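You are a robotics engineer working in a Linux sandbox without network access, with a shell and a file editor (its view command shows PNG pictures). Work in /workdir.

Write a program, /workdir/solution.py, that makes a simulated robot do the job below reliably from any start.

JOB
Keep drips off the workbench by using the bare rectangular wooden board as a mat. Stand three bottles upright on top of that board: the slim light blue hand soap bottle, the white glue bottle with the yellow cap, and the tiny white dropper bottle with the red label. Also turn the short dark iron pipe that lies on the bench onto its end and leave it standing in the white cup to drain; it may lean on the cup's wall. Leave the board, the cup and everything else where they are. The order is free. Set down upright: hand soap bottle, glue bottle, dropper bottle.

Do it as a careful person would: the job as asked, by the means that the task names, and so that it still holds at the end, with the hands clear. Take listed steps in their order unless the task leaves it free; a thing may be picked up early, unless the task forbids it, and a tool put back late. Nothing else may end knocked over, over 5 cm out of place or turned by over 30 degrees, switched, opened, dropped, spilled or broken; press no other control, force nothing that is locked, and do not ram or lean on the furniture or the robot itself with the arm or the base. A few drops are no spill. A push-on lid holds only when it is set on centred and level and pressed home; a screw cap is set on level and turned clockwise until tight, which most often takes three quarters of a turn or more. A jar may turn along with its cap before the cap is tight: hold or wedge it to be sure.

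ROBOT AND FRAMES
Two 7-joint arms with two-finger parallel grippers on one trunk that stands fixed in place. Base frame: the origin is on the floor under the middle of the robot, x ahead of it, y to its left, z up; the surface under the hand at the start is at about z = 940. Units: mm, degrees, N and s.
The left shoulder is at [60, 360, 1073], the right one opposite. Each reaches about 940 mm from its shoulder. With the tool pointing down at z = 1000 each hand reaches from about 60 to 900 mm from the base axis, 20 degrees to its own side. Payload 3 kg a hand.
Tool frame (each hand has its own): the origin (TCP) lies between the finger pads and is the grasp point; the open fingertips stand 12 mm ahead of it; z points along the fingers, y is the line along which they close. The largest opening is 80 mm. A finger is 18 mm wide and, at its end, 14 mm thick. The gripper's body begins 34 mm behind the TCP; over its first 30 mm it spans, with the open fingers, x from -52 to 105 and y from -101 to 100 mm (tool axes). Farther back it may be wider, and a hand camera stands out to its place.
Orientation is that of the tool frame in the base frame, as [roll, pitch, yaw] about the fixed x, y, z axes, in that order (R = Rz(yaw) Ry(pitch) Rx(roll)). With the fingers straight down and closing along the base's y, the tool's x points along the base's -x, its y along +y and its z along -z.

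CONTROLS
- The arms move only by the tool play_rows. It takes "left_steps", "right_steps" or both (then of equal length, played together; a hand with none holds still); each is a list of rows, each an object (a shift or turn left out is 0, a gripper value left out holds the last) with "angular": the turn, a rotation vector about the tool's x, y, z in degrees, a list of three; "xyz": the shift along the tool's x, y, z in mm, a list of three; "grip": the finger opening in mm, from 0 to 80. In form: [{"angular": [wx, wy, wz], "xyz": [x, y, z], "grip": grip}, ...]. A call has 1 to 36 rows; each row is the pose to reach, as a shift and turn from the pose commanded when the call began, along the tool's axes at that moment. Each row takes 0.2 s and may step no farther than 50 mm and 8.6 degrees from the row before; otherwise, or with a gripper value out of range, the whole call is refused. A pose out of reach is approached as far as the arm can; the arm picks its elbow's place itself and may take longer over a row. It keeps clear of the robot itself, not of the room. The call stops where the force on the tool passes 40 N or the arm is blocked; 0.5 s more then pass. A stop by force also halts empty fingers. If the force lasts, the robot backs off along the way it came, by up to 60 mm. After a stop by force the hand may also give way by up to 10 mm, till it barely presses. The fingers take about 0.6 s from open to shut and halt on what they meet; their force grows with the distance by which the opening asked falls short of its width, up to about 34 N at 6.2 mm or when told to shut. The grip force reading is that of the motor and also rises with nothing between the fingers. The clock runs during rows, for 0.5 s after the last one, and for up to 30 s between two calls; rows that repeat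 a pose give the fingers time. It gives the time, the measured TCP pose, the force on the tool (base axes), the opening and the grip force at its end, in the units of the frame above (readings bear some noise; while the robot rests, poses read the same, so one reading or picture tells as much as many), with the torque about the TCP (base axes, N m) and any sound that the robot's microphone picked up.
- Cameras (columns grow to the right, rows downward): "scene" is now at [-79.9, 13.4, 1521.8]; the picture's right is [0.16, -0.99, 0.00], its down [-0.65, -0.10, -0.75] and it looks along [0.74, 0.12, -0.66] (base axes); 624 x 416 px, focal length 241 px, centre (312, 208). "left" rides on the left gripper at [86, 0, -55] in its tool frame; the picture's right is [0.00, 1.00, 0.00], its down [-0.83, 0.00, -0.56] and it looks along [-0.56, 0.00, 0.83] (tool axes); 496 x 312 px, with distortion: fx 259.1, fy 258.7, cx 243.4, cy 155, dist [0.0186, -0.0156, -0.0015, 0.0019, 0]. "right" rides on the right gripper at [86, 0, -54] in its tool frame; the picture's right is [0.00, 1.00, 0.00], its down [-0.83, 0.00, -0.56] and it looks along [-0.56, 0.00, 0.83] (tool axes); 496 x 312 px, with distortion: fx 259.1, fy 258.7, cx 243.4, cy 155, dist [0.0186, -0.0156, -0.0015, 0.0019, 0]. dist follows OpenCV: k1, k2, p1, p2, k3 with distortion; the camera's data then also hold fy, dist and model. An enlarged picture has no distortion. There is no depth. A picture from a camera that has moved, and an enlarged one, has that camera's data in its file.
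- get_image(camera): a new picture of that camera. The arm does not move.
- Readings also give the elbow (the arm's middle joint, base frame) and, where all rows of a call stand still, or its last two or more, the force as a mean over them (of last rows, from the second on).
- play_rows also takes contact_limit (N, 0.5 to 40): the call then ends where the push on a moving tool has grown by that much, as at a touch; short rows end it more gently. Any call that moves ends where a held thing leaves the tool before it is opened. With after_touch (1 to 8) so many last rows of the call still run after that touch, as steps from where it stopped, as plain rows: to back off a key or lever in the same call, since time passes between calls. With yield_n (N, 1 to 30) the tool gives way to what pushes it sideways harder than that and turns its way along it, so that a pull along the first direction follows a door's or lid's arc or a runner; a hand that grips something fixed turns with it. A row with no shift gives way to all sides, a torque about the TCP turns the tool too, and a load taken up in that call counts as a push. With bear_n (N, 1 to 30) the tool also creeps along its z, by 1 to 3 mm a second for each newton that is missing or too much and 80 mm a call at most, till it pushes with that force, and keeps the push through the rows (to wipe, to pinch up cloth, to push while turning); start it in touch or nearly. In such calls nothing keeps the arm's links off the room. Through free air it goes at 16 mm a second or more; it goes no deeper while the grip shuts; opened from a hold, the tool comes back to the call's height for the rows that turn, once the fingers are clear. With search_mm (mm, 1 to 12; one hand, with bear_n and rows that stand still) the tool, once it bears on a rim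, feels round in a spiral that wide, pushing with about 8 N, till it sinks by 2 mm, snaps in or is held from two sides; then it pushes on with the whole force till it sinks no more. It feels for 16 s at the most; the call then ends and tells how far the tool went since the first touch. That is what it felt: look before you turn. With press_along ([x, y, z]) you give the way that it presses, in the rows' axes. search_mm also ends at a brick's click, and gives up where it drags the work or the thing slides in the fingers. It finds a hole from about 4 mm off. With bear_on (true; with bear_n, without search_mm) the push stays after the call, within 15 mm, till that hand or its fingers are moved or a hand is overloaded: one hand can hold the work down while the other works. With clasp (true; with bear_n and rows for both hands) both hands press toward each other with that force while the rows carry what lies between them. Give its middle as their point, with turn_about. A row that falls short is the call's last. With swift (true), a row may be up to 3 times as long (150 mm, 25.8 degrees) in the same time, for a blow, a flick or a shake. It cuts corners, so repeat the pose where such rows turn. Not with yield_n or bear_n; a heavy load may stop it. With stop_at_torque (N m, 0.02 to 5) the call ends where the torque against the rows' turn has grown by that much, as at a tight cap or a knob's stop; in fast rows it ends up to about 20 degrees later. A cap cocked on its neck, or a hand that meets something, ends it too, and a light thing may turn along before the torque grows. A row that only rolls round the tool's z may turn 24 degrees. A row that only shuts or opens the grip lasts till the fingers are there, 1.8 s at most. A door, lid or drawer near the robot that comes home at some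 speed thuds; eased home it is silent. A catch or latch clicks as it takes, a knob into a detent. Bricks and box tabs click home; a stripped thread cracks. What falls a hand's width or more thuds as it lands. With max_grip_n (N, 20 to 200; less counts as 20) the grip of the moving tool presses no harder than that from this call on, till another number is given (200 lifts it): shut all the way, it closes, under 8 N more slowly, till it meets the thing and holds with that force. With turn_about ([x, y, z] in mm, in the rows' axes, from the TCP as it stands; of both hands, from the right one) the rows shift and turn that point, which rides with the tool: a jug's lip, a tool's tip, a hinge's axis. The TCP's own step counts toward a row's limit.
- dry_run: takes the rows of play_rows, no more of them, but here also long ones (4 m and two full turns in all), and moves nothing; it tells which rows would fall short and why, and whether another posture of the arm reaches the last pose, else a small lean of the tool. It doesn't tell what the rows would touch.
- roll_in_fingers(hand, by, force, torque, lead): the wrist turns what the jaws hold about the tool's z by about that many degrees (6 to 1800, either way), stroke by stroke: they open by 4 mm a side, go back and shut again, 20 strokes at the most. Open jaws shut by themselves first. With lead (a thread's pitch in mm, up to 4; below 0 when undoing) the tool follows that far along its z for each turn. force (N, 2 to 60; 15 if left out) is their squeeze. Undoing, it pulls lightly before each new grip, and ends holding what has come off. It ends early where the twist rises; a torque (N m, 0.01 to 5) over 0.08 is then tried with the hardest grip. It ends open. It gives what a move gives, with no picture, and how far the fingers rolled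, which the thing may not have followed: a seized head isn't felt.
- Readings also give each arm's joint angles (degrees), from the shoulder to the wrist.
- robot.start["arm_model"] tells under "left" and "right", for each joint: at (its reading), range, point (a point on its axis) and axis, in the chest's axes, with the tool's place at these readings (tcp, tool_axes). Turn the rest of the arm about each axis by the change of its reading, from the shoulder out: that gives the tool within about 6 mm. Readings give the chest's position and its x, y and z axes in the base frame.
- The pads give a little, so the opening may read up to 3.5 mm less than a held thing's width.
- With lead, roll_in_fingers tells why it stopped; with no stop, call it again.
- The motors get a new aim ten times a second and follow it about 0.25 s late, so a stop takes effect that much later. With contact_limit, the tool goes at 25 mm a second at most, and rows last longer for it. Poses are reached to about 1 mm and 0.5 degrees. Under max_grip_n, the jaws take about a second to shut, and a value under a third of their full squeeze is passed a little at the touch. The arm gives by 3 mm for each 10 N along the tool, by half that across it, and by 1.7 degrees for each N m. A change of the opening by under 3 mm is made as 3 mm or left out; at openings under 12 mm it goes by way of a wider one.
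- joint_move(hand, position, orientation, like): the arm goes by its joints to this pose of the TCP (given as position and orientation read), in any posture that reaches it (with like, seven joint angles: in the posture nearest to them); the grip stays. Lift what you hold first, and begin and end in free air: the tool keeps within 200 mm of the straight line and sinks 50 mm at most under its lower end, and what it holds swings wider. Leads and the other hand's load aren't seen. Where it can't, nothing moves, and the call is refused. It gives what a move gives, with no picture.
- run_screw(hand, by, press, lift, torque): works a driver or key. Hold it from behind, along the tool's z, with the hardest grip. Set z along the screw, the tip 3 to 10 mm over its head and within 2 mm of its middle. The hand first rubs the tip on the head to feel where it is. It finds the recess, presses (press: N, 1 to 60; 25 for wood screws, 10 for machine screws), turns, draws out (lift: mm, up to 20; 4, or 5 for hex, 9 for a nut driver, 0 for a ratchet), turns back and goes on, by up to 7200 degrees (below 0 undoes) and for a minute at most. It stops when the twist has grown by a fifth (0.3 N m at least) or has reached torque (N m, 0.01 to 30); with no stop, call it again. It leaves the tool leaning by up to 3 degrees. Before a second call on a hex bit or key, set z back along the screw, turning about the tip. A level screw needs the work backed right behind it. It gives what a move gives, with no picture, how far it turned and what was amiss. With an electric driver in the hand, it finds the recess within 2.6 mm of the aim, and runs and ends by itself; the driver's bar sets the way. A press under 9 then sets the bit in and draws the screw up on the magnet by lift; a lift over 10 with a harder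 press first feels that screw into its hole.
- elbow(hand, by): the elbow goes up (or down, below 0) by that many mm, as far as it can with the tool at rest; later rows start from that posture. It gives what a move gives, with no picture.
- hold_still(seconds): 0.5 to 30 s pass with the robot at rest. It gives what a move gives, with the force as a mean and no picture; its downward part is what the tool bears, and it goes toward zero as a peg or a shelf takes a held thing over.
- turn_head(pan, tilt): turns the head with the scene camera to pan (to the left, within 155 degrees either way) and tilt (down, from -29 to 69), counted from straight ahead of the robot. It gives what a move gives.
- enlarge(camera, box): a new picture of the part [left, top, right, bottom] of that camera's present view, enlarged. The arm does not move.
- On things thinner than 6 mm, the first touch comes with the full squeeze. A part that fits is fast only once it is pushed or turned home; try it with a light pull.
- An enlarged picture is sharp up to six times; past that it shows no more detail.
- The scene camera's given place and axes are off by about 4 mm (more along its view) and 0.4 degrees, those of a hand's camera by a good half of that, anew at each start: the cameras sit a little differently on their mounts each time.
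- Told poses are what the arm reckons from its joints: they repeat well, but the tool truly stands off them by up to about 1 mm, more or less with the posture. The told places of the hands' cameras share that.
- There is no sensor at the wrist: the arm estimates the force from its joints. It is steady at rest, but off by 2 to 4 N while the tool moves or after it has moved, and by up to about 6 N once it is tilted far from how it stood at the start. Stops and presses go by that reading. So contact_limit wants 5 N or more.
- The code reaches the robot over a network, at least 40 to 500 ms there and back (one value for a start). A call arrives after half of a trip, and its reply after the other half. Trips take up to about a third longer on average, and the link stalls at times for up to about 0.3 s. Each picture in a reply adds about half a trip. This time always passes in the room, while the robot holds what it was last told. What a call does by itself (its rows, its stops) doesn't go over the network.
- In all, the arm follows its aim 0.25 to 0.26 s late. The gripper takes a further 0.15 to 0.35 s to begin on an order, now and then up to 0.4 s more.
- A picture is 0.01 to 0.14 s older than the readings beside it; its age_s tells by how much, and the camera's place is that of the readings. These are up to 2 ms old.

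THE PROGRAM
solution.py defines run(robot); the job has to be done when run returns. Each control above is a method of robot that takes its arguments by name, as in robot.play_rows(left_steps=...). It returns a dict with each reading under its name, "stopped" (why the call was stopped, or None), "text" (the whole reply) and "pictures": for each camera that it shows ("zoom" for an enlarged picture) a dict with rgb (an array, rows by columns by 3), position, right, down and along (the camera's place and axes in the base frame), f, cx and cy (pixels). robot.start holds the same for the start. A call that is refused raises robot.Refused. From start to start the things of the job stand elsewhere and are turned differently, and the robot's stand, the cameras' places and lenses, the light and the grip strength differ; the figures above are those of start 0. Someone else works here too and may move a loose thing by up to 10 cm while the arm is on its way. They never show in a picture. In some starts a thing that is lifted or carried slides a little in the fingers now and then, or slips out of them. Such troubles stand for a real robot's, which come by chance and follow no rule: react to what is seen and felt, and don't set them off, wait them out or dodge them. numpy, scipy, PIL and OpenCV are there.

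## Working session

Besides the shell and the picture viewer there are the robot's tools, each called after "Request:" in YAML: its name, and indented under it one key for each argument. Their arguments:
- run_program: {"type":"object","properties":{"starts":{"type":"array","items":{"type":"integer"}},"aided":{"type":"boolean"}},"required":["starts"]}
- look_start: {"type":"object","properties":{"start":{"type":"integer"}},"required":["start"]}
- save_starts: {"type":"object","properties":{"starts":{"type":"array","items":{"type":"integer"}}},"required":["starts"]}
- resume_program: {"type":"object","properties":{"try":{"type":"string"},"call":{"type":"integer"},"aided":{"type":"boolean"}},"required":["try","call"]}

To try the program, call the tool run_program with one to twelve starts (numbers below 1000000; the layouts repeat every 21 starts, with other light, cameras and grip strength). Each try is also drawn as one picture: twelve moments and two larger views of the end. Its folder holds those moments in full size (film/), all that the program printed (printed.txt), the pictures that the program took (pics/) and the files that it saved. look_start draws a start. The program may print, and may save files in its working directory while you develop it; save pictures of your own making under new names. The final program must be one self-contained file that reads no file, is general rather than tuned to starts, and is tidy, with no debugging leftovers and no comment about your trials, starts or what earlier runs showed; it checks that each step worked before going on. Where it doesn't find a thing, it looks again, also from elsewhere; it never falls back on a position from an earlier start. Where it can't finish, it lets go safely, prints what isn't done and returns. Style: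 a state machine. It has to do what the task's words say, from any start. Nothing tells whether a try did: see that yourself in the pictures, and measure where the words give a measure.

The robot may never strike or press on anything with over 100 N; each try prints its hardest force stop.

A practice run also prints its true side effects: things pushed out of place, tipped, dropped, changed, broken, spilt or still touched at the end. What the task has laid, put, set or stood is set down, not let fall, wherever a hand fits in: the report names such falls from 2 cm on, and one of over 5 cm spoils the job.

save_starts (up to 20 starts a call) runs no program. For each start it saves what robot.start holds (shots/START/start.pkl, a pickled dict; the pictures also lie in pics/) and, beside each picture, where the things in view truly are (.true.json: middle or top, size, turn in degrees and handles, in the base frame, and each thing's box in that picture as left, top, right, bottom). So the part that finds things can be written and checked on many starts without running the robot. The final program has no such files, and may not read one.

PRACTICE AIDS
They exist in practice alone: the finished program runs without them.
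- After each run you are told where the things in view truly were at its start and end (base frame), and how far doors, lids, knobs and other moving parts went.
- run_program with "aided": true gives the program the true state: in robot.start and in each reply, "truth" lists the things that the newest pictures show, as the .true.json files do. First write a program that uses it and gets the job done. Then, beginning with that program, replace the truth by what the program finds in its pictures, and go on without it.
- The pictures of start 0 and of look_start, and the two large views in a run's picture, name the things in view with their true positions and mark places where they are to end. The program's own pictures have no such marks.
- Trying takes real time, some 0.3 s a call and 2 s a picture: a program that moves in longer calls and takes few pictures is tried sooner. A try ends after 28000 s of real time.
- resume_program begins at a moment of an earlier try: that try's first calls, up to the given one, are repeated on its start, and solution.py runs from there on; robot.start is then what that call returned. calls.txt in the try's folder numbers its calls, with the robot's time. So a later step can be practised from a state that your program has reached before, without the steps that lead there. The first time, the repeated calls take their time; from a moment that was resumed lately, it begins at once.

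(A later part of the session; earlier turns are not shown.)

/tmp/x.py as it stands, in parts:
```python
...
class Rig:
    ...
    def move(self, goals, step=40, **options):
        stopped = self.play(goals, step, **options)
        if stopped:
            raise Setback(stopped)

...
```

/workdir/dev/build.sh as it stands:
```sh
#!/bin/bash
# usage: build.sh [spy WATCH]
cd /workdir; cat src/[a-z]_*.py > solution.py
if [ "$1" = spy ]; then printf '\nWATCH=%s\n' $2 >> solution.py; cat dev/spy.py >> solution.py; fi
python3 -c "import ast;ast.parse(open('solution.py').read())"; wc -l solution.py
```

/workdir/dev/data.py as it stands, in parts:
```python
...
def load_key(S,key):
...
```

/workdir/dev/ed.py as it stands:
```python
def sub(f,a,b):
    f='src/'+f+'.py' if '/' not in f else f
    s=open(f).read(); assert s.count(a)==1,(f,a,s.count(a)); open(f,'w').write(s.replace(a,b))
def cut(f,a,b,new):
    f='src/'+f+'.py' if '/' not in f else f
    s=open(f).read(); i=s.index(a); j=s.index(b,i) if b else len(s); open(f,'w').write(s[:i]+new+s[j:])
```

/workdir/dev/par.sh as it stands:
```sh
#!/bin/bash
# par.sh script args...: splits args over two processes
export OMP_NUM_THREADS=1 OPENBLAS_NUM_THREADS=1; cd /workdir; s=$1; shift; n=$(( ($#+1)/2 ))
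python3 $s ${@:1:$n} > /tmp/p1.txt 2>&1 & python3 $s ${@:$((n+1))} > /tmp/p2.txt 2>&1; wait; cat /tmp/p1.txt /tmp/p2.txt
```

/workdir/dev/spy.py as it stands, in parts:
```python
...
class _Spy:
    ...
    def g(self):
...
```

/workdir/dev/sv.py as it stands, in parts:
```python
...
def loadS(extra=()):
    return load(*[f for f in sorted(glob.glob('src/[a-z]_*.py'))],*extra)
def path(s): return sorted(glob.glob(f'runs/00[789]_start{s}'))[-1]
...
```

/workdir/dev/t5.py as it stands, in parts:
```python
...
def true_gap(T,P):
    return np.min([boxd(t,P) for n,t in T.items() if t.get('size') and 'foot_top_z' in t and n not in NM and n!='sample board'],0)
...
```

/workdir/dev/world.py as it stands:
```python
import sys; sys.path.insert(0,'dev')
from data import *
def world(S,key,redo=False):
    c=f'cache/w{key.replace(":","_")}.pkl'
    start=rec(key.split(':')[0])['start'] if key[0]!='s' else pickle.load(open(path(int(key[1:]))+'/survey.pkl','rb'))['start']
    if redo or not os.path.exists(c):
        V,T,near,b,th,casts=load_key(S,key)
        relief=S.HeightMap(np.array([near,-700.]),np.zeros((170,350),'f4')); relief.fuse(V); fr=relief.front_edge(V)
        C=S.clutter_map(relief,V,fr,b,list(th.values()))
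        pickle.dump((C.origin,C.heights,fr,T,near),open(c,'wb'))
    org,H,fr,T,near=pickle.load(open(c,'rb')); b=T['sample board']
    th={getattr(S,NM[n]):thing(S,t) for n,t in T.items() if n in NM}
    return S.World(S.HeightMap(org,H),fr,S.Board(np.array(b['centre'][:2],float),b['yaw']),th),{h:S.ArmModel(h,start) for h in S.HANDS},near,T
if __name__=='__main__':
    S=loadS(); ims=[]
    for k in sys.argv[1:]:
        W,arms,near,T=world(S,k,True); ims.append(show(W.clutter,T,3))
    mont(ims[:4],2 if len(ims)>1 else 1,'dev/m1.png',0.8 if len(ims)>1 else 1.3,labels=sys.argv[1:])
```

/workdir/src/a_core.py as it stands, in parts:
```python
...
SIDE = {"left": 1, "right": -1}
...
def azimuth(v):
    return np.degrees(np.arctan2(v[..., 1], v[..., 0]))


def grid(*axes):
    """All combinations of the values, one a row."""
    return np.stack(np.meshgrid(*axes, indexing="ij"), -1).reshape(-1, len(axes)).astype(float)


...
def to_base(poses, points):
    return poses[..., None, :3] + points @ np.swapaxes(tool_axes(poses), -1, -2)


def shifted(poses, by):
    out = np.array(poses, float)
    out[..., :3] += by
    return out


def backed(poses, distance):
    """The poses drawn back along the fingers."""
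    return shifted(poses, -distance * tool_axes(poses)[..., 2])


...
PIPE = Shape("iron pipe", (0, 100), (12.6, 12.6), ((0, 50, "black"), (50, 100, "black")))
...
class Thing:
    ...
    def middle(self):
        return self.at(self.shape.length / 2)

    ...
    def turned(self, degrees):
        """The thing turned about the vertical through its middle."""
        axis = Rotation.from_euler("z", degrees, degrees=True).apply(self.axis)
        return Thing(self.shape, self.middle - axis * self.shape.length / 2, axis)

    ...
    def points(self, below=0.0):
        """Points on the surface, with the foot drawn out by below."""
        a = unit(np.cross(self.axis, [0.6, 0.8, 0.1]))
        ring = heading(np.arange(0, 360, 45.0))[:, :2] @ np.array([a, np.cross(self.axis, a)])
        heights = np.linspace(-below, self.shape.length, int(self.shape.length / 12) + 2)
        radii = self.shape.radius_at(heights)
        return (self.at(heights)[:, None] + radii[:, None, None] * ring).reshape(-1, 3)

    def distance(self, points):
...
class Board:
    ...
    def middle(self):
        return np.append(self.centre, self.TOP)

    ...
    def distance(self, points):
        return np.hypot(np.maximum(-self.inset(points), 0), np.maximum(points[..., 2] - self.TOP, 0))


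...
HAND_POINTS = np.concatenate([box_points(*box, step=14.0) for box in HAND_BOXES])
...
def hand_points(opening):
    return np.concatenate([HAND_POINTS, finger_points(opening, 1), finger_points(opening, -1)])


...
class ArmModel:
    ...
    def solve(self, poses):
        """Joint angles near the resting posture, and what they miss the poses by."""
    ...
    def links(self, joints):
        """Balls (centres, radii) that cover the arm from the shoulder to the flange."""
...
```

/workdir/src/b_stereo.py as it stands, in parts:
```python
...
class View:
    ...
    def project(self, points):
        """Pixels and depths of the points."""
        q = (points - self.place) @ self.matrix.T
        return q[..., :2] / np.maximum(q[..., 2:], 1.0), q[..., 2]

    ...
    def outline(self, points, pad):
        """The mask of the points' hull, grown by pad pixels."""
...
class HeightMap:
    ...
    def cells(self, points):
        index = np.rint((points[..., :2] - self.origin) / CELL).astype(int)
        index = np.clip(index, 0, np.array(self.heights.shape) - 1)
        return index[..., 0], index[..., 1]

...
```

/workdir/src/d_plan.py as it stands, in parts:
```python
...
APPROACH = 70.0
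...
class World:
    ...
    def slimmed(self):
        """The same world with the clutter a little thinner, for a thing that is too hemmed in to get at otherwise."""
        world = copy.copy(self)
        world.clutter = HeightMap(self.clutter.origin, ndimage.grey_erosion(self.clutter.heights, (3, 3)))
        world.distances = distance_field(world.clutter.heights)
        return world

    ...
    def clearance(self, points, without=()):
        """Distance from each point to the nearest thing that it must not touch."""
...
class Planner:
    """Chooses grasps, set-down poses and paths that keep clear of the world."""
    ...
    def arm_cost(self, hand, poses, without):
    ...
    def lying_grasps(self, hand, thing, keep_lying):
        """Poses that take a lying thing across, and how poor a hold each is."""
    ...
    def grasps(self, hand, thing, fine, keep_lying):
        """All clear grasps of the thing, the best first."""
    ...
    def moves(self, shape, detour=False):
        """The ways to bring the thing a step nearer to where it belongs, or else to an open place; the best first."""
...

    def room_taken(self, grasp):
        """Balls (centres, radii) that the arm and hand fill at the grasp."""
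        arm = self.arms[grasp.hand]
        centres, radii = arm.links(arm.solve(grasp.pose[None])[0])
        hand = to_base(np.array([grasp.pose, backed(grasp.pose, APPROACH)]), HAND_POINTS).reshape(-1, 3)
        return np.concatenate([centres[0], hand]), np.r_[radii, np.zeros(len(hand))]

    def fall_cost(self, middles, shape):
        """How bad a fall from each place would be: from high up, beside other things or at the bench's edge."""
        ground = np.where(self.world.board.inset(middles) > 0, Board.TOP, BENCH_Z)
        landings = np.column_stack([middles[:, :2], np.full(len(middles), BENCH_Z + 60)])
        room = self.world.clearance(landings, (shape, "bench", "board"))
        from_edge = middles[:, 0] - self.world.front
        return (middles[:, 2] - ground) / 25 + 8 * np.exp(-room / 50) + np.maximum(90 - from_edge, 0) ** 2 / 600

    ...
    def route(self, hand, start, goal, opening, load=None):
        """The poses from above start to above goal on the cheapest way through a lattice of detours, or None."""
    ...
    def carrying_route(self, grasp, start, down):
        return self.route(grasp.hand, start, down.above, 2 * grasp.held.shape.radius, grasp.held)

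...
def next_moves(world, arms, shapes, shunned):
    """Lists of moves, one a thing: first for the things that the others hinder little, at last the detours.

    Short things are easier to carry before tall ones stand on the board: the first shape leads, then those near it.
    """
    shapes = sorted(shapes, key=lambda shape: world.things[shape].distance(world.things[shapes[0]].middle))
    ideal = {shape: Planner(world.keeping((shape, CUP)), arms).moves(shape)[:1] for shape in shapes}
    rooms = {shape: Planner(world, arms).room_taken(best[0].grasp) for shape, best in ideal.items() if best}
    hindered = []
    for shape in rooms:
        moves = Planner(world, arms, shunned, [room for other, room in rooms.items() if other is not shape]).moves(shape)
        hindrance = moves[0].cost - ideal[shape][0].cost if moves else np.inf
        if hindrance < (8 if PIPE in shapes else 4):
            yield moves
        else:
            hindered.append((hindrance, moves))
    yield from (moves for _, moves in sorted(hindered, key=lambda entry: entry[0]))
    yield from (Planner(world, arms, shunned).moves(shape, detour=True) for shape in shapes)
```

```bash
cd /workdir; export OMP_NUM_THREADS=1 OPENBLAS_NUM_THREADS=1; PYTHONPATH=dev python3 - <<'E'
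from ed import *
cut('d_plan','    def room_taken','    def fall_cost','''    def room_taken(self, move):
        """Balls (centres, radii) that the arm and hand fill at the grasp, and at a set-down that is only a step."""
        arm = self.arms[move.grasp.hand]
        poses = np.array([move.grasp.pose, move.down.pose][:1 if move.goal == "board" else 2])
        centres, radii = arm.links(arm.solve(poses)[0])
        hand = to_base(np.concatenate([poses, backed(poses, APPROACH)]), HAND_POINTS).reshape(-1, 3)
        return np.concatenate([*centres, hand]), np.r_[np.tile(radii, len(poses)), np.zeros(len(hand))]

''')
sub('d_plan','room_taken(best[0].grasp)','room_taken(best[0])')
E
time dev/par.sh dev/plantest.py s7 s12 s13 s17 s19 s20 s8 s9 | sed 's/>board//g; s/ y-\?[0-9]*//g'
```

```text
s7: iron>end l 9+9 t-45>45 @656,43,978 d216 h86| iron>cup r 2+14 t0>-0 h152 X-21,92| hand l 2+2 t10>10 h94| drop l 7+5 t10>10 h94 q42| glue r 3+3 t10>10 h78| 35s
s12: drop l 5+2 t-10>-10 h94| hand l 2+3 t0>-0 h94| iron>end l 17+13 t-20>70 @409,91,978 d115 h86| iron>cup r 3+17 t-10>-10 h152 X-3,152| glue r 7+4 t20>20 h94| 58s
s13: drop l 3+2 t10>10 h94| hand l 2+3 t10>10 h94| iron>end l 12+11 t15>-75 @680,51,978 d115 h80| iron>cup r 3+14 t0>-0 h152 X47,132| glue r 11+5 t-65>-65 h154 q43| 50s
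s17: hand l 3+4 t20>20 h94| iron>end l 13+11 t15>-75 @675,118,940 d141 h54 q36| iron>cup r 4+15 t10>10 h154 X-34,154| drop l 3+2 t30>30 h78| glue r 4+3 t20>20 h94| 34s
s19: drop l 3+8 t0>-0 h94| glue r 2+14 t10>10 h94| hand l 2+16 t10>10 h94| iron>end l 18+10 t25>-65 @484,164,940 d222 h121| iron>cup r 5+14 t0>0 h154 X90,114| 41s
s20: iron>end l 9+6 t30>-60 @677,75,940 d60 h44| iron>cup r 4+14 t0>-0 h154 X3,94 q43| hand l 3+2 t30>30 h94| glue r 2+1 t10>10 h94| drop l 6+8 t40>40 h174 q37| 34s
s8: iron>end l 10+6 t30>-60 @630,115,940 d55 h46| iron>cup r 3+14 t0>-0 h154 X-15,94| hand l 2+1 t10>10 h94| drop l 3+3 t30>30 h94| glue r 2+2 t0>-0 h94| 39s
s9: iron>end l 10+8 t-35>55 @688,-4,978 d167 h81| iron>cup r 2+14 t0>0 h152 X3,92| hand l 3+3 t30>30 h94| drop l 4+2 t30>30 h94| glue r 3+4 t20>20 h94 q34| 32s
real	2m57.129s
user	5m21.042s
sys	0m0.913s
```

```bash
cd /workdir; export OMP_NUM_THREADS=1 OPENBLAS_NUM_THREADS=1; PYTHONPATH=dev python3 - <<'E'
from ed import *
sub('d_plan','''        hindrance = moves[0].cost - ideal[shape][0].cost if moves else np.inf
        if hindrance < (8 if PIPE in shapes else 4):''','''        hindrance = moves[0].grasp.cost - ideal[shape][0].grasp.cost if moves else np.inf
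        if hindrance < 6:''')
E
time dev/par.sh dev/plantest.py s0 s1 s2 s3 s4 s5 s6 s7 s8 s9 s10 s11 s12 s13 s14 s15 s16 s17 s18 s19 s20 | sed 's/>board//g; s/ y-\?[0-9]*//g; s/ t-\?[0-9]*>-\?[0-9]*//g; s/iron>//g; s/ h94//g'
```

```text
s0: end l 9+10 @675,9,978 d287 h81| cup r 2+14 h152 X6,92| drop l 2+1| glue r 2+2| hand l 6+5| 34s
s1: end l 19+10 @645,-52,978 d306 h91 q44| cup r 2+14 h152 X4,92| drop l 2+1| glue r 2+2| hand l 4+5| 42s
s2: end l 9+6 @629,125,940 d64 h46| cup r 3+14 h154 X-17,94| drop l 3+1| glue r 2+2| hand l 3+3| 33s
s3: end l 9+6 @625,119,940 d56 h51| cup r 3+14 h154 X-51,94| drop l 3+1| glue r 3+2| hand l 4+3| 36s
s4: end l 10+10 @656,55,978 d271 h81| cup r 2+14 h152 X-45,92| drop l 2+1| glue r 16+3 h154 q44| SLIM hand l 22+3 h78| 47s
s5: end l 9+10 @738,14,978 d251 h86| cup r 3+15 h152 X-44,92| drop l 2+1| glue r 3+2| hand l 3+3 h78| 29s
s6: end l 11+7 @621,119,940 d43 h54| cup r 3+14 h154 X-3,94 q44| drop l 2+2| glue r 2+2| hand l 3+3| 46s
s7: end l 9+9 @656,43,978 d216 h86| cup r 2+14 h152 X-21,92| drop l 10+2 q44| glue r 3+2| hand l 2+3| 37s
s8: end l 10+6 @630,115,940 d55 h46| cup r 3+14 h154 X-15,94| drop l 7+1 q44| glue r 2+1| hand l 2+3 h78| 40s
s9: end l 10+8 @688,-4,978 d167 h81| cup r 2+14 h152 X3,92| drop l 9+3| glue r 2+2| hand l 3+3 h78| 30s
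s10: end l 9+10 @706,-80,940 d360 h87| cup r 2+14 h154 X88,34| drop l 12+1| glue r 4+1| hand l 2+3| 43s
s11: end l 9+8 @677,115,940 d138 h120| cup r 4+15 h154 X-12,94| drop l 2+1| glue r 3+2| hand l 15+4| 43s
s12: drop l 5+2| hand l 2+3| end l 17+13 @409,91,978 d115 h86| cup r 3+17 h152 X-3,152| glue r 7+4| 53s
s13: drop l 3+2| hand l 2+3| end l 12+11 @680,51,978 d115 h80| cup r 3+14 h152 X47,132| glue r 11+5 h154 q43| 50s
s14: end l 9+8 @629,75,940 d223 h47| cup r 2+14 h154 X-12,94| drop l 2+1 q44| glue r 2+2 h114| hand l 4+3 h78| 36s
s15: end l 9+8 @637,21,978 d198 h86 q38| cup r 2+14 h152 X5,92| drop l 3+2| glue r 3+2| hand l 4+3 h78| 36s
s16: end l 9+7 @627,125,940 d61 h46| cup r 3+14 h154 X20,94 q43| drop l 3+1| glue r 2+1| hand l 4+5| 39s
s17: hand l 3+4| end l 13+11 @675,118,940 d141 h54 q36| cup r 4+15 h154 X-34,154| drop l 3+2 h78| glue r 4+3| 40s
s18: end l 10+6 @630,115,940 d35 h44| cup r 3+14 h154 X21,94| drop l 3+2| glue r 5+2| hand l 3+3 h78| 42s
s19: hand l 2+14| end l 18+10 @480,116,940 d260 h114| cup r 3+14 h154 X-31,94| drop l 2+1| glue r 3+4| 38s
s20: end l 9+6 @677,75,940 d60 h44| cup r 4+14 h154 X3,94 q43| hand l 3+2| drop l 6+8 h174 q37| glue r 2+1| 34s
real	6m58.785s
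user	13m41.669s
sys	0m2.483s
```

```bash
cd /workdir
dev/build.sh spy False
```

```text
1625 solution.py
```

Request:
run_program:
  starts: [67,76,75,80,82,64,73,77]
  aided: true

```text
start 67: the program ran to its end; ended at 752 s after 439 calls; force stops 0; side effects: none; picture: runs/014_start67/film.png
truly, at the start (base frame, mm): hand cleaner bottle middle [934.0, 370.0, 1035.0], turned 179.0 degrees; sample board middle [699.0, -7.0, 959.0], turned 100.0 degrees; wood glue bottle middle [940.0, -89.0, 1025.0], turned 77.0 degrees; water test dropper bottle middle [698.0, 259.0, 985.0], turned 35.0 degrees; iron pipe nipple middle [816.0, 297.0, 953.0], turned 42.0 degrees; mixing cup middle [660.0, -401.0, 988.0], turned 143.0 degrees
truly, at the end (base frame, mm): hand cleaner bottle middle [726.0, 58.0, 1073.0], turned 178.0 degrees; sample board middle [699.0, -7.0, 959.0], turned 100.0 degrees; wood glue bottle middle [745.0, -64.0, 1063.0], turned 122.0 degrees; water test dropper bottle middle [662.0, 46.0, 1023.0], turned 35.0 degrees; iron pipe nipple middle [659.0, -399.0, 994.0], turned 87.0 degrees; mixing cup middle [660.0, -400.0, 988.0], turned 143.0 degrees; shop rag middle [714.0, 484.0, 960.0], its own corners [[648.0, 562.0, 943.0], [635.0, 456.0, 947.0], [715.0, 377.0, 947.0], [781.0, 532.0, 943.0]], 39% lying open; torch gas knob middle [904.0, 542.0, 1225.0], turned to 0.0 degrees (shut 0.0, open 120.0); screwdriver middle [600.0, 632.0, 953.0], turned -86.0 degrees
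truly, parts that move: torch gas knob turns from 0 (shut) to 120 (open) degrees: 0 at the start, 0 to 0 on the way, 0 at the end
Done.

start 76: the program ran to its end; ended at 600 s after 365 calls; force stops 0; side effects: none; picture: runs/014_start76/film.png
truly, at the start (base frame, mm): hand cleaner bottle middle [734.0, 259.0, 1035.0], turned 135.0 degrees; sample board middle [642.0, -17.0, 959.0], turned 89.0 degrees; wood glue bottle middle [936.0, -203.0, 1025.0], turned -88.0 degrees; water test dropper bottle middle [790.0, 113.0, 985.0], turned -77.0 degrees; iron pipe nipple middle [736.0, 158.0, 953.0], turned -5.0 degrees; mixing cup middle [624.0, -284.0, 988.0], turned -178.0 degrees; shop rag middle [714.0, 434.0, 960.0], its own corners [[648.0, 512.0, 943.0], [635.0, 406.0, 947.0], [715.0, 327.0, 947.0], [781.0, 483.0, 943.0]], 39% lying open; leak finder can middle [830.0, 480.0, 1025.0], turned -100.0 degrees; cutting oil can middle [810.0, 521.0, 1030.0], turned -80.0 degrees; fuse pack middle [851.0, -243.0, 982.0], turned -90.0 degrees; primer spray can middle [915.0, -288.0, 1035.0], turned -90.0 degrees
truly, at the end (base frame, mm): hand cleaner bottle middle [674.0, -17.0, 1073.0], turned 135.0 degrees; sample board middle [642.0, -17.0, 959.0], turned 89.0 degrees; wood glue bottle middle [615.0, -73.0, 1063.0], turned -28.0 degrees; water test dropper bottle middle [615.0, 45.0, 1023.0], turned -77.0 degrees; iron pipe nipple middle [621.0, -282.0, 994.0], turned -7.0 degrees; mixing cup middle [623.0, -284.0, 988.0], turned -178.0 degrees; shop rag middle [714.0, 434.0, 960.0], its own corners [[648.0, 512.0, 943.0], [635.0, 406.0, 947.0], [715.0, 327.0, 947.0], [781.0, 483.0, 943.0]], 39% lying open; screwdriver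 middle [600.0, 582.0, 953.0], turned -86.0 degrees; torch gas knob middle [904.0, 493.0, 1225.0], turned to 0.0 degrees (shut 0.0, open 120.0); cutting oil can middle [810.0, 521.0, 1030.0], turned -80.0 degrees; leak finder can middle [830.0, 480.0, 1025.0], turned -100.0 degrees
truly, parts that move: torch gas knob turns from 0 (shut) to 120 (open) degrees: 0 at the start, 0 to 0 on the way, 0 at the end; heater cold valve turns from 0 (shut) to 90 (open) degrees: 90 at the start, 90 to 90 on the way, 90 at the end
Done.

start 75: the program did not end by itself; ended at 138 s after 115 calls; force stops 0; side effects: none; picture: runs/014_start75/film.png
truly, at the start (base frame, mm): hand cleaner bottle middle [375.0, 298.0, 1035.0], turned -124.0 degrees; sample board middle [363.0, 29.0, 959.0], turned -100.0 degrees; wood glue bottle middle [419.0, -392.0, 1025.0], turned 88.0 degrees; water test dropper bottle middle [449.0, 313.0, 985.0], turned -120.0 degrees; iron pipe nipple middle [437.0, 223.0, 953.0], turned -151.0 degrees; mixing cup middle [271.0, -209.0, 988.0], turned -109.0 degrees; green tape roll middle [620.0, 90.0, 1199.0], turned -90.0 degrees; spa filter box middle [620.0, 180.0, 1057.0], turned -90.0 degrees; primer spray can middle [565.0, -238.0, 1035.0], turned -90.0 degrees; water heater cord middle [796.0, 127.0, 1312.0]; torch igniter button middle [561.0, 542.0, 1270.0], slid to -0.0 (shut 0.0, open 4.0); fuse pack middle [501.0, -193.0, 982.0], turned -90.0 degrees; torch gas knob middle [554.0, 542.0, 1225.0], turned to 0.0 degrees (shut 0.0, open 120.0); drain auger box middle [501.0, -36.0, 982.0], turned -90.0 degrees; linseed oil bottle middle [620.0, -306.0, 1050.0], turned -90.0 degrees; laser level middle [590.0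, 453.0, 1025.0], turned -90.0 degrees
truly, at the end (base frame, mm): hand cleaner bottle middle [375.0, 298.0, 1035.0], turned -124.0 degrees; sample board middle [363.0, 29.0, 959.0], turned -100.0 degrees; wood glue bottle middle [419.0, -392.0, 1025.0], turned 88.0 degrees; water test dropper bottle middle [343.0, 91.0, 1023.0], turned -120.0 degrees; iron pipe nipple middle [437.0, 223.0, 953.0], turned -151.0 degrees; mixing cup middle [271.0, -209.0, 988.0], turned -109.0 degrees; torch gas knob middle [554.0, 542.0, 1225.0], turned to 0.0 degrees (shut 0.0, open 120.0); leak finder can middle [480.0, 530.0, 1025.0], turned -100.0 degrees; cutting oil can middle [460.0, 571.0, 1030.0], turned -80.0 degrees; fire starter box middle [514.0, -514.0, 1045.0], turned -90.0 degrees; propane torch middle [580.0, 550.0, 1186.0], turned -90.0 degrees; shop rag middle [364.0, 484.0, 960.0], its own corners [[298.0, 562.0, 943.0], [285.0, 456.0, 947.0], [365.0, 377.0, 947.0], [431.0, 532.0, 943.0]], 39% lying open; laser level middle [590.0, 453.0, 1025.0], turned -90.0 degrees; emery cloth pack middle [500.0, 638.0, 1025.0], turned -90.0 degrees; fire starter block middle [536.0, -582.0, 1004.0], turned -89.0 degrees; primer spray can middle [565.0, -238.0, 1035.0], turned -90.0 degrees
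truly, parts that move: torch igniter button slides from 0 (shut) to 4 (open) mm: -0 at the start, -0 to -0 on the way, -0 at the end; torch gas knob turns from 0 (shut) to 120 (open) degrees: 0 at the start, 0 to 0 on the way, 0 at the end

start 80: the program did not end by itself; ended at 590 s after 302 calls; force stops 0; side effects: none; picture: runs/014_start80/film.png
truly, at the start (base frame, mm): hand cleaner bottle middle [827.0, 194.0, 1035.0], turned -12.0 degrees; sample board middle [698.0, -51.0, 959.0], turned -98.0 degrees; wood glue bottle middle [804.0, -524.0, 1025.0], turned 90.0 degrees; water test dropper bottle middle [631.0, 216.0, 985.0], turned 0.0 degrees; iron pipe nipple middle [846.0, 76.0, 953.0], turned 163.0 degrees; mixing cup middle [701.0, -491.0, 988.0], turned 22.0 degrees
truly, at the end (base frame, mm): hand cleaner bottle middle [731.0, -53.0, 1073.0], turned -28.0 degrees; sample board middle [698.0, -51.0, 959.0], turned -98.0 degrees; wood glue bottle middle [804.0, -524.0, 1025.0], turned 90.0 degrees; water test dropper bottle middle [678.0, 12.0, 1023.0], turned 0.0 degrees; iron pipe nipple middle [701.0, -489.0, 994.0], turned 151.0 degrees; mixing cup middle [700.0, -491.0, 988.0], turned 21.0 degrees; screwdriver middle [650.0, 532.0, 953.0], turned -86.0 degrees; shop rag middle [764.0, 384.0, 960.0], its own corners [[698.0, 462.0, 943.0], [685.0, 356.0, 947.0], [765.0, 277.0, 947.0], [831.0, 432.0, 943.0]], 39% lying open; cutting oil can middle [860.0, 471.0, 1030.0], turned -80.0 degrees; torch gas knob middle [954.0, 442.0, 1225.0], turned to 0.0 degrees (shut 0.0, open 120.0); combination wrench middle [740.0, 550.0, 944.0], turned -70.0 degrees
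truly, parts that move: torch gas knob turns from 0 (shut) to 120 (open) degrees: 0 at the start, 0 to 0 on the way, 0 at the end; torch igniter button slides from 0 (shut) to 4 (open) mm: -0 at the start, -0 to -0 on the way, -0 at the end

start 82: the program ran to its end; ended at 609 s after 359 calls; force stops 0; side effects: none; picture: runs/014_start82/film.png
truly, at the start (base frame, mm): hand cleaner bottle middle [595.0, 281.0, 1035.0], turned -20.0 degrees; sample board middle [510.0, -55.0, 959.0], turned 149.0 degrees; wood glue bottle middle [630.0, -249.0, 1025.0], turned 121.0 degrees; water test dropper bottle middle [570.0, 158.0, 985.0], turned 2.0 degrees; iron pipe nipple middle [668.0, 282.0, 953.0], turned 122.0 degrees; mixing cup middle [522.0, -307.0, 988.0], turned -65.0 degrees; torch igniter button middle [761.0, 543.0, 1270.0], slid to -0.0 (shut 0.0, open 4.0); torch gas knob middle [754.0, 543.0, 1225.0], turned to 0.0 degrees (shut 0.0, open 120.0); green tape roll middle [820.0, 90.0, 1199.0], turned -90.0 degrees; spa filter box middle [820.0, 180.0, 1057.0], turned -90.0 degrees; shop rag middle [564.0, 484.0, 960.0], its own corners [[498.0, 562.0, 943.0], [485.0, 456.0, 947.0], [565.0, 377.0, 947.0], [631.0, 533.0, 943.0]], 39% lying open; leak finder can middle [680.0, 530.0, 1025.0], turned -100.0 degrees; laser level middle [790.0, 453.0, 1025.0], turned -90.0 degrees; cutting oil can middle [660.0, 571.0, 1030.0], turned -80.0 degrees; propane torch middle [780.0, 550.0, 1186.0], turned -90.0 degrees; fuse pack middle [701.0, -193.0, 982.0], turned -90.0 degrees
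truly, at the end (base frame, mm): hand cleaner bottle middle [577.0, -61.0, 1073.0], turned -20.0 degrees; sample board middle [510.0, -55.0, 959.0], turned 149.0 degrees; wood glue bottle middle [496.0, -83.0, 1063.0], turned 120.0 degrees; water test dropper bottle middle [477.0, 1.0, 1023.0], turned 2.0 degrees; iron pipe nipple middle [523.0, -306.0, 994.0], turned 63.0 degrees; mixing cup middle [522.0, -307.0, 988.0], turned -65.0 degrees; shop rag middle [564.0, 484.0, 960.0], its own corners [[498.0, 562.0, 943.0], [485.0, 456.0, 947.0], [565.0, 377.0, 947.0], [631.0, 533.0, 943.0]], 39% lying open; torch igniter button middle [761.0, 543.0, 1270.0], slid to -0.0 (shut 0.0, open 4.0); torch gas knob middle [754.0, 543.0, 1225.0], turned to 0.0 degrees (shut 0.0, open 120.0); cutting oil can middle [660.0, 571.0, 1030.0], turned -80.0 degrees; leak finder can middle [680.0, 530.0, 1025.0], turned -100.0 degrees; screwdriver middle [450.0, 632.0, 953.0], turned -86.0 degrees
truly, parts that move: torch igniter button slides from 0 (shut) to 4 (open) mm: -0 at the start, -0 to -0 on the way, -0 at the end; torch gas knob turns from 0 (shut) to 120 (open) degrees: 0 at the start, 0 to 0 on the way, 0 at the end
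Done.

start 64: the program ran to its end; ended at 576 s after 359 calls; force stops 0; side effects: none; picture: runs/014_start64/film.png
truly, at the start (base frame, mm): hand cleaner bottle middle [721.0, 295.0, 1035.0], turned -96.0 degrees; sample board middle [659.0, -101.0, 959.0], turned 157.0 degrees; wood glue bottle middle [759.0, -320.0, 1025.0], turned -158.0 degrees; water test dropper bottle middle [735.0, 144.0, 985.0], turned 97.0 degrees; iron pipe nipple middle [797.0, 234.0, 953.0], turned 84.0 degrees; mixing cup middle [632.0, -364.0, 988.0], turned -99.0 degrees
truly, at the end (base frame, mm): hand cleaner bottle middle [676.0, -75.0, 1073.0], turned -126.0 degrees; sample board middle [659.0, -101.0, 959.0], turned 157.0 degrees; wood glue bottle middle [709.0, -154.0, 1063.0], turned -158.0 degrees; water test dropper bottle middle [621.0, -52.0, 1023.0], turned 98.0 degrees; iron pipe nipple middle [632.0, -363.0, 994.0], turned 120.0 degrees; mixing cup middle [632.0, -364.0, 988.0], turned -99.0 degrees; shop rag middle [714.0, 434.0, 960.0], its own corners [[648.0, 512.0, 943.0], [635.0, 406.0, 947.0], [715.0, 327.0, 947.0], [781.0, 483.0, 943.0]], 39% lying open; torch gas knob middle [904.0, 493.0, 1225.0], turned to 0.0 degrees (shut 0.0, open 120.0); screwdriver middle [600.0, 582.0, 953.0], turned -86.0 degrees; cutting oil can middle [810.0, 521.0, 1030.0], turned -80.0 degrees; leak finder can middle [830.0, 480.0, 1025.0], turned -100.0 degrees; combination wrench middle [690.0, 600.0, 944.0], turned -70.0 degrees
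truly, parts that move: torch gas knob turns from 0 (shut) to 120 (open) degrees: 0 at the start, 0 to 0 on the way, 0 at the end
Done.

start 73: the program ran to its end; ended at 779 s after 503 calls; force stops 0; side effects: dropper bottle tipped; picture: runs/014_start73/film.png
truly, at the start (base frame, mm): hand cleaner bottle middle [802.0, 242.0, 1035.0], turned -119.0 degrees; sample board middle [623.0, 85.0, 959.0], turned 97.0 degrees; wood glue bottle middle [773.0, -365.0, 1025.0], turned 54.0 degrees; water test dropper bottle middle [850.0, 101.0, 985.0], turned 34.0 degrees; iron pipe nipple middle [664.0, 260.0, 953.0], turned -116.0 degrees; mixing cup middle [661.0, -362.0, 988.0], turned 37.0 degrees
truly, at the end (base frame, mm): hand cleaner bottle middle [647.0, 147.0, 1073.0], turned -117.0 degrees; sample board middle [623.0, 85.0, 959.0], turned 97.0 degrees; wood glue bottle middle [673.0, 18.0, 1063.0], turned 38.0 degrees; water test dropper bottle middle [764.0, 85.0, 952.0], turned -36.0 degrees; iron pipe nipple middle [661.0, -360.0, 994.0], turned 135.0 degrees; mixing cup middle [661.0, -362.0, 988.0], turned 37.0 degrees; shop rag middle [714.0, 434.0, 960.0], its own corners [[648.0, 512.0, 943.0], [635.0, 406.0, 947.0], [715.0, 327.0, 947.0], [781.0, 483.0, 943.0]], 39% lying open; screwdriver middle [600.0, 582.0, 953.0], turned -86.0 degrees; torch gas knob middle [904.0, 493.0, 1225.0], turned to 0.0 degrees (shut 0.0, open 120.0); torch igniter button middle [911.0, 493.0, 1270.0], slid to -0.0 (shut 0.0, open 4.0); cutting oil can middle [810.0, 521.0, 1030.0], turned -80.0 degrees
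truly, parts that move: torch gas knob turns from 0 (shut) to 120 (open) degrees: 0 at the start, 0 to 0 on the way, 0 at the end; torch igniter button slides from 0 (shut) to 4 (open) mm: -0 at the start, -0 to -0 on the way, -0 at the end
carry: stopped in row 13 (left hand): the held thing left the tool; the commanded pose is now the measured one
Not done: dropper bottle.

start 77: the program ran to its end; ended at 756 s after 359 calls; force stops 0; side effects: none; picture: runs/014_start77/film.png
truly, at the start (base frame, mm): hand cleaner bottle middle [852.0, 98.0, 1035.0], turned 88.0 degrees; sample board middle [681.0, -141.0, 959.0], turned 87.0 degrees; wood glue bottle middle [662.0, -299.0, 1025.0], turned 147.0 degrees; water test dropper bottle middle [579.0, 189.0, 985.0], turned 37.0 degrees; iron pipe nipple middle [794.0, 249.0, 953.0], turned 168.0 degrees; mixing cup middle [721.0, -428.0, 988.0], turned 66.0 degrees; green tape roll middle [970.0, 40.0, 1199.0], turned -90.0 degrees; torch gas knob middle [904.0, 492.0, 1225.0], turned to 0.0 degrees (shut 0.0, open 120.0); shop rag middle [714.0, 434.0, 960.0], its own corners [[648.0, 512.0, 943.0], [635.0, 406.0, 947.0], [715.0, 327.0, 947.0], [781.0, 482.0, 943.0]], 39% lying open; fuse pack middle [851.0, -244.0, 982.0], turned -90.0 degrees
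truly, at the end (base frame, mm): hand cleaner bottle middle [717.0, -81.0, 1073.0], turned 58.0 degrees; sample board middle [681.0, -141.0, 959.0], turned 87.0 degrees; wood glue bottle middle [710.0, -204.0, 1063.0], turned 147.0 degrees; water test dropper bottle middle [655.0, -79.0, 1023.0], turned 36.0 degrees; iron pipe nipple middle [719.0, -426.0, 994.0], turned -133.0 degrees; mixing cup middle [721.0, -427.0, 988.0], turned 66.0 degrees; shop rag middle [714.0, 434.0, 960.0], its own corners [[648.0, 512.0, 943.0], [635.0, 406.0, 947.0], [715.0, 327.0, 947.0], [781.0, 482.0, 943.0]], 39% lying open; screwdriver middle [600.0, 582.0, 953.0], turned -86.0 degrees; torch gas knob middle [904.0, 492.0, 1225.0], turned to 0.0 degrees (shut 0.0, open 120.0); cutting oil can middle [810.0, 521.0, 1030.0], turned -80.0 degrees; leak finder can middle [830.0, 480.0, 1025.0], turned -100.0 degrees
truly, parts that move: torch gas knob turns from 0 (shut) to 120 (open) degrees: 0 at the start, 0 to 0 on the way, 0 at the end; heater hot valve turns from 0 (shut) to 90 (open) degrees: 90 at the start, 90 to 90 on the way, 90 at the end; heater cold valve turns from 0 (shut) to 90 (open) degrees: 90 at the start, 90 to 90 on the way, 90 at the end
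Done.
```

```bash
cd /workdir; python3 dev/brief.py 014 | grep -v " dry" | cut -c1-130 | grep -v joint_move; for s in 75 80; do echo "-- $s"; cat runs/014_start$s/printed.txt | tail -5; tail -4 runs/014_start$s/log.txt | cut -c1-200; tail -3 runs/014_start$s/calls.txt | cut -c1-200; ls runs/014_start$s; done; free -m
```

```text
== 014_start64
 PLAN iron end l [794 213 957 -95 -25] 19 -> [ 650 -56 1048 -90 65] 10 44s
 PLAN iron cup r [ 650 -61 1053 -0 0] 2 -> [ 631 -364 1019 -0 -0] 14 37s
 PLAN drop board l [ 733 143 1005 -30 0] 2 -> [ 620 -52 1043 -30 -0] 1 34s
 PLAN glue board r [ 759 -321 1085 -15 0] 2 -> [ 708 -156 1123 -15 -0] 1 12s
 PLAN hand board l [ 721 294 1105 0 10] 2 -> [ 676 -75 1143 -30 10] 5 28s
== 014_start67
 PLAN iron end l [802 282 957 42 25] 10 -> [ 662 55 1048 60 -65] 10 73s
 PLAN iron cup r [ 660 52 1053 -0 0] 2 -> [ 660 -401 1019 -0 -0] 14 44s
 PLAN drop board l [ 699 257 1005 0 0] 2 -> [ 663 45 1043 0 -0] 1 49s
 PLAN hand board l [ 933 368 1112 -30 50] 18 -> [ 724 57 1150 -30 50] 3 38s
 PLAN glue end r [ 938 -90 1099 15 60] 16 -> [ 750 -200 1099 15 60] 8 97s
 PLAN glue board r [ 754 -198 1085 -0 10] 2 -> [ 744 -62 1123 45 10] 2 31s
== 014_start73
 PLAN iron end l [672 276 957 63 -30] 10 -> [ 657 122 1048 -75 60] 11 72s
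 PLAN iron cup r [ 659 115 1053 -0 10] 3 -> [ 660 -364 1019 -0 10] 15 57s
 PLAN drop board l [ 848 100 1019 -15 25] 10 -> [ 584 139 1057 -15 25] 1 70s
 SETBACK carry stopped in row 13 (left hand): the held thing left the tool; the commanded pose is now the
 PLAN hand board l [ 801 241 1105 0 10] 2 -> [ 646 148 1143 0 10] 1 667s
 PLAN glue board r [ 775 -366 1085 -15 10] 3 -> [ 666 29 1123 -30 10] 2 31s
== 014_start75
 PLAN drop board l [ 449 314 1005 -30 -10] 6 -> [ 343 92 1043 -30 -10] 3 85s
== 014_start76
 PLAN drop board l [ 788 113 1005 -30 10] 3 -> [ 613 45 1043 -30 10] 2 44s
 PLAN hand board l [ 732 260 1105 0 10] 2 -> [ 673 -17 1143 0 10] 3 50s
 PLAN iron end l [700 162 956 -5 15] 12 -> [ 629 164 1025 75 -75] 12 55s
 PLAN iron cup r [ 628 162 1015 45 10] 5 -> [ 625 -285 1019 45 10] 15 8s
 PLAN glue board r [ 933 -203 1085 150 -60] 10 -> [ 613 -75 1123 210 -60] 4 29s
== 014_start77
 PLAN iron end l [773 253 957 -11 30] 9 -> [ 667 75 1010 -105 -60] 8 43s
 PLAN iron cup r [ 668 80 1015 -0 0] 3 -> [ 720 -428 1019 -0 -0] 14 32s
 PLAN drop board l [ 578 189 1005 0 0] 2 -> [ 654 -78 1043 0 -0] 1 32s
 PLAN glue board r [ 662 -299 1085 -0 0] 3 -> [ 710 -202 1123 -0 -0] 1 5s
 PLAN hand board l [ 852 99 1105 0 40] 4 -> [ 716 -82 1143 -30 40] 3 29s
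== 014_start80
 PLAN hand board l [ 827 193 1105 0 20] 3 -> [ 731 -56 1143 -15 20] 3 60s
 PLAN iron end l [812 86 956 -17 15] 13 -> [ 675 118 1025 -150 -75] 11 56s
 PLAN iron cup r [ 677 117 1015 60 10] 4 -> [ 701 -492 1019 45 10] 15 32s
 PLAN drop board l [ 630 214 1005 -15 30] 3 -> [ 677 12 1043 -15 30] 2 30s
== 014_start82
 PLAN hand board l [ 594 281 1105 0 0] 2 -> [ 577 -61 1143 0 -0] 14 46s
 PLAN drop board l [ 568 158 1005 0 0] 2 -> [ 475 2 1043 0 -0] 1 37s
 PLAN glue board r [ 629 -249 1085 -0 20] 3 -> [ 494 -83 1123 -0 20] 4 46s
 PLAN iron end l [656 300 957 -59 25] 18 -> [ 568 125 1010 90 -65] 9 14s
 PLAN iron cup r [ 568 118 1015 -0 0] 3 -> [ 521 -306 1019 -0 -0] 14 33s
-- 75
  76 111.3 l 2 [ 349.8  430.  1310.4   -0.1    5. ] w 47.9 F [-0.7, -0.6, -0.9] gap [25.]  
  77 112.7 l 2 [ 349.9  430.  1310.4   -0.1    5. ] w 79.9 F [-0.6, -0.7, -0.8] gap [25.]  
survey 77
   SETBACK joint_move left [20.2, -49.5, -17.8, 123.6, -14.3, 99.1, 4.8] None
113 135.2 s get_image
114 135.3 s get_image
115 137.7 s play_rows
calls.txt
film
film.png
log.txt
pics
printed.txt
solution.py
-- 80
  263 464.3 l 2 [ 520.1  430.  1310.5    0.2    5.1] w 80.0 F [-0.6, 2.3, -0.3] gap [25.]  
survey 263
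   SETBACK joint_move left [27.8, -20.9, -28.5, 103.4, -10.1, 90.0, 0.3] None
   SETBACK joint_move right [-48.8, -21.5, 30.6, 103.4, 12.5, 90.3, -18.8] None
300 561.5 s get_image
301 571.1 s get_image
302 590.1 s play_rows
calls.txt
film
film.png
log.txt
pics
printed.txt
solution.py
               total        used        free      shared  buff/cache   available
Mem:            3984         324        3688          13         192        3660
Swap:              0           0           0
```

```bash
cd /workdir; grep -n -A60 "SETBACK carry" runs/014_start73/log.txt | grep -E "SEEN|PLAN|dry|choose|survey|MOVED" | cut -c1-260 | head -24; grep -c " dry" runs/014_start73/log.txt;  grep SEEN runs/014_start73/log.txt | tail -6
```

```text
100-survey 198
101-   SEEN front 559 board e1 hand e2 glue e2 drop e4L iron e5 cup e3
102-choose 235
103-   PLAN hand board l [ 801.  241. 1105.    0.   10.] 2 -> [ 646.  148. 1143.    0.   10.] 1 667s
132-survey 257
134-   SEEN front 559 board e4 hand e3 glue e2 drop e4L iron e4 cup e2
135-choose 295
136-   PLAN glue board r [ 775. -366. 1085.  -15.   10.] 3 -> [ 666.   29. 1123.  -30.   10.] 2 31s
0
   SEEN front 559 board e4 hand e3 glue e2 drop e4L iron e4 cup e2
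   SEEN front 559 board e1 hand e2 glue e3 drop e4L iron e4 cup e2
   SEEN front 559 board e4 hand e3 glue e3 drop e4L iron e4 cup e2
   SEEN front 559 board e1 hand e2 glue e3 drop e4L iron e3 cup e1
   SEEN front 559 board e4 hand e2 glue e3 drop e4L iron e5 cup e3
   SEEN front 559 board e4 hand e2 glue e3 drop e4L iron e4 cup e2
```

View /workdir/runs/014_start73/film/11_779s.png

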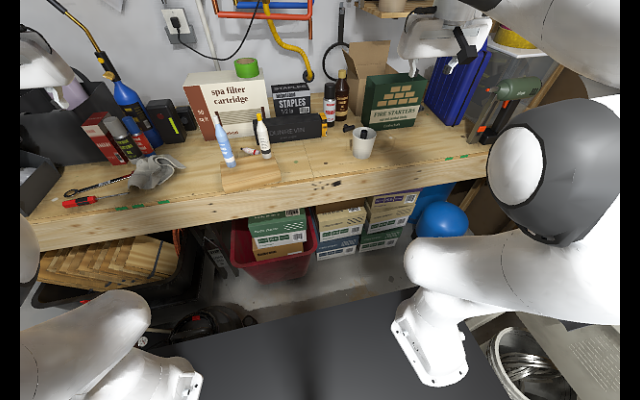

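```bash
cd /workdir; export OMP_NUM_THREADS=1 OPENBLAS_NUM_THREADS=1; cat > dev/t7.py <<'E'
import sys; sys.path.insert(0,'dev')
from world import *
S=loadS(); np.set_printoptions(precision=0,suppress=True,linewidth=200)
W,arms,near,T=world(S,'014_start73:4'); print({k.name[:4]:(v.middle,S.azimuth(v.axis).round()) for k,v in W.things.items()},W.board.centre,W.board.yaw)
P=S.Planner(W,arms); th=W.things[S.DROPPER]
for hand in S.HANDS:
  for keep in (False,True):
    for fine in (False,True):
        G=P.grasps(hand,th,fine,keep); print(hand,keep,fine,len(G),[(g.pose,round(g.cost),round(g.slant)) for g in G[:3]])
for det in (False,True):
    t=time.time(); ms=P.moves(S.DROPPER,det); print(len(ms),time.time()-t); seen=[]
    for m in ms:
        if any(np.abs(m.poses-p).max()<40 for p in seen): continue
        seen.append(m.poses); way=P.carrying_route(m.grasp,S.shifted(m.grasp.pose,[0,0,34]),m.down)
        park=np.array([max(near+60,350),430*S.SIDE[m.grasp.hand],1310,0,5.]); r1=P.route(m.grasp.hand,park,S.backed(m.grasp.pose,70),m.grasp.opening)
        print(m.grasp.hand,m.grasp.pose,m.down.pose,round(m.cost),way and round(max(p[2] for p in way)),bool(r1))
        if len(seen)>5: break
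E
python3 dev/t7.py
```

```text
{'hand': (array([ 802.,  242., 1035.]), np.float64(0.0)), 'glue': (array([ 773., -365., 1025.]), np.float64(0.0)), 'drop': (array([764.,  85., 952.]), np.float64(-36.0)), 'iron': (array([ 661., -360.,  994.]), np.float64(0.0)), 'cup': (array([ 661., -362.,  988.]), np.float64(0.0))} [623.  85.] 97.0
left False False 0 []
left False True 0 []
left True False 0 []
left True True 0 []
right False False 0 []
right False True 0 []
right True False 0 []
right True True 0 []
0 0.035483360290527344
0 0.29880404472351074
```

```bash
cd /workdir; export OMP_NUM_THREADS=1 OPENBLAS_NUM_THREADS=1; cat > dev/t7.py <<'E'
import sys; sys.path.insert(0,'dev')
from t5 import *
W,arms,near,T=world(S,'014_start73:4'); P=S.Planner(W,arms); th=W.things[S.DROPPER]; wo=(S.DROPPER,)
for skew in (0,24):
  poses,cost=P.lying_grasps('left',th.turned(skew),True); loc=S.hand_points(37+skew/2)
  X=S.to_base(poses,loc); c=W.clearance(X,wo); arm=P.arm_cost('left',poses,wo); j,miss=arms['left'].solve(poses)
  for i in np.lexsort((-c.min(1),~np.isfinite(arm)))[:5]:
    k=c[i].argmin(); print(poses[i],'gap',c[i,k].round(1),loc[k],X[i,k],'true',true_gap(T,X[i]).min().round(),'board',W.board.distance(X[i]).min().round(),'arm',arm[i].round(1),j[i,3].round())
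xs=np.arange(690,840,8); ys=np.arange(20,150,8); print((W.clutter.heights[W.clutter.cells(S.grid(xs,ys))]-940).reshape(len(xs),-1).astype(int))
E
python3 dev/t7.py
```

```text
[ 749.   96.  957. -216.  -45.] gap 0.0 [-20.  34. -47.] [691.  96. 976.] true 55.0 board 0.0 arm 7.4 111.0
[ 749.   96.  957. -216.  -40.] gap 0.0 [-20.  48. -34.] [691.  79. 971.] true 47.0 board 0.0 arm 7.3 109.0
[ 749.   96.  957. -216.  -35.] gap 0.0 [-20.  48. -34.] [692.  78. 974.] true 38.0 board 0.0 arm 7.3 107.0
[ 749.   96.  957. -216.  -30.] gap 0.0 [-20.  48. -34.] [694.  77. 977.] true 29.0 board 0.0 arm 5.4 104.0
[ 749.   96.  957. -216.  -25.] gap 0.0 [-52.  17. -45.] [686. 121. 976.] true 20.0 board 0.0 arm 3.4 101.0
[ 746.   89.  957. -192.  -45.] gap 0.0 [-20.  34. -47.] [693.  65. 976.] true 54.0 board 0.0 arm 1.6 107.0
[ 746.   89.  957. -192.  -40.] gap 0.0 [-20.  61. -34.] [697.  37. 971.] true 45.0 board 0.0 arm 1.4 107.0
[ 746.   89.  957. -192.  -35.] gap 0.0 [-20.  61. -34.] [699.  36. 974.] true 37.0 board 0.0 arm 1.4 106.0
[ 746.   89.  957. -192.  -30.] gap 0.0 [-20.  75. -34.] [697.  23. 977.] true 28.0 board 0.0 arm 1.3 104.0
[ 746.   89.  957. -192.  -25.] gap 0.0 [-52. -17. -45.] [685. 119. 976.] true 19.0 board 0.0 arm 1.3 101.0
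[[ 0  0  0  0  0  0  0  0  0  0  0  0  0  0  0  0  0]
 [ 0  0  0  0  0  0  0  0  0  0  0  0  0  0  0  8  8]
 [ 0  0  0  0  0  0  0 12 12  8  4 20 16 16  4  4  4]
 [ 8  4  0 12 12 12  8  8  8  4  0  0  0  4  0  4  4]
 [ 4  0  4  4  4  8  8  8  4  0  0  0  0  0  4  4  4]
 [ 4  4  4  8 12 12  8  8  0  0  0  0  0  0  4  4  4]
 [ 4  4  4 12 20 20 24  4  0  0  0  0  0  0  4  4  4]
 [ 4  4  4 20 24 24 24  0  0  0  0  0  0  0  4  4  4]
 [ 4  4  4 16 20 24  0  0  0  0  0  0  0  0  0  4  4]
 [ 4  4  4 12 20  0  0  0  0  0  0  0  4  4  0  4  4]
 [ 0  4  4  4  4  0  0  0  0  0  0  0  8  0  0  0  0]
 [ 4  4  4  4  0  0  0  0  0  0  0 12 12  4  0  4  0]
 [ 4  4  4  4  0  0  0  0  0  0 12 16 12  4  4  4  4]
 [ 4  4  4  0  0  0  0  0  0  4 12 12 12  4  4  4  4]
 [ 0  0  0  0  0  0  0  0  4  4  4  4  4  4  4  4  4]
 [ 0  0  0  0  0  0  0  4  4  4  4  4  4  4  0  4  0]
 [84 84 84 84 84 80  4  4  4  4  4  4  4  4  4  4  0]
 [84 84 84 84 84 80  4  4  4  4  4  4  4  4  4  4  4]
 [84 84 84 84 84  4  4  4  4  4  4  4  4  4  4  4  4]]
```

```bash
cd /workdir; export OMP_NUM_THREADS=1 OPENBLAS_NUM_THREADS=1; cat > dev/t7.py <<'E'
import sys; sys.path.insert(0,'dev')
from t5 import *
V,T,near,b,th,casts=load_key(S,'014_start73:4')
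for xy in ((746,60),(786,108),(706,108)):
    P=np.array([[*xy,940+4*(l+.5)] for l in range(9)]); c=np.zeros((4,9),int)
    for v in V:
        s=v.surface.copy()
        for t in th.values(): s[v.outline(t.points(),7)]=0
        p=np.rint(v.project(P)[0]).astype(int); ok=(p>=0).all(1)&(p<v.size).all(1); seen=np.where(ok,s[p[:,1].clip(0,311),p[:,0].clip(0,495)],0); z=P[:,2]
        k=np.select([seen==0,seen<z-2,seen<z+14],[0,1,2],3); c[k,np.arange(9)]+=1
    print(xy,'none/empty/solid/occl'); print(c)
A,B=[],[]
for v in V:
    p,d=v.project(th[S.DROPPER].middle[None]); p=p[0]
    if d[0]<50 or not(20<p[0]<470 and 10<p[1]<300): continue
    px=150; half=90*259/d[0]; k=px/2/half; M=np.array([[k,0,px/2-k*p[0]],[0,k,px/2-k*p[1]]])
    A.append(cv2.warpAffine(v.rgb[...,::-1].copy(),M,(px,px),flags=cv2.INTER_CUBIC))
    z=cv2.applyColorMap(np.clip((v.surface-930)*255/70,0,255).astype('u1'),cv2.COLORMAP_TURBO)*(v.surface>0)[...,None]
    B.append(cv2.warpAffine(z.astype('u1'),M,(px,px),flags=0))
cv2.imwrite('dev/m1.png',np.vstack([np.hstack(X[::2][:9]) for X in (A,B)]))
E
python3 dev/t7.py
```

```text
(746, 60) none/empty/solid/occl
[[ 6  9 11 15 14 15 15 15 15]
 [ 0  0  0  0  0  1  9  9  9]
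 [10 13 13  9 10  8  0  0  0]
 [ 8  2  0  0  0  0  0  0  0]]
(786, 108) none/empty/solid/occl
[[17 15 15 14 11  7  3  4  4]
 [ 0  0  0  0 12 17 21 20 20]
 [ 7  9  9 10  1  0  0  0  0]
 [ 0  0  0  0  0  0  0  0  0]]
(706, 108) none/empty/solid/occl
[[11 14 17 16 18 18 18 18 17]
 [ 0  0  1  1  0  3  5  5  6]
 [ 0  0  1  2  3  2  0  0  0]
 [13 10  5  5  3  1  1  1  1]]
```

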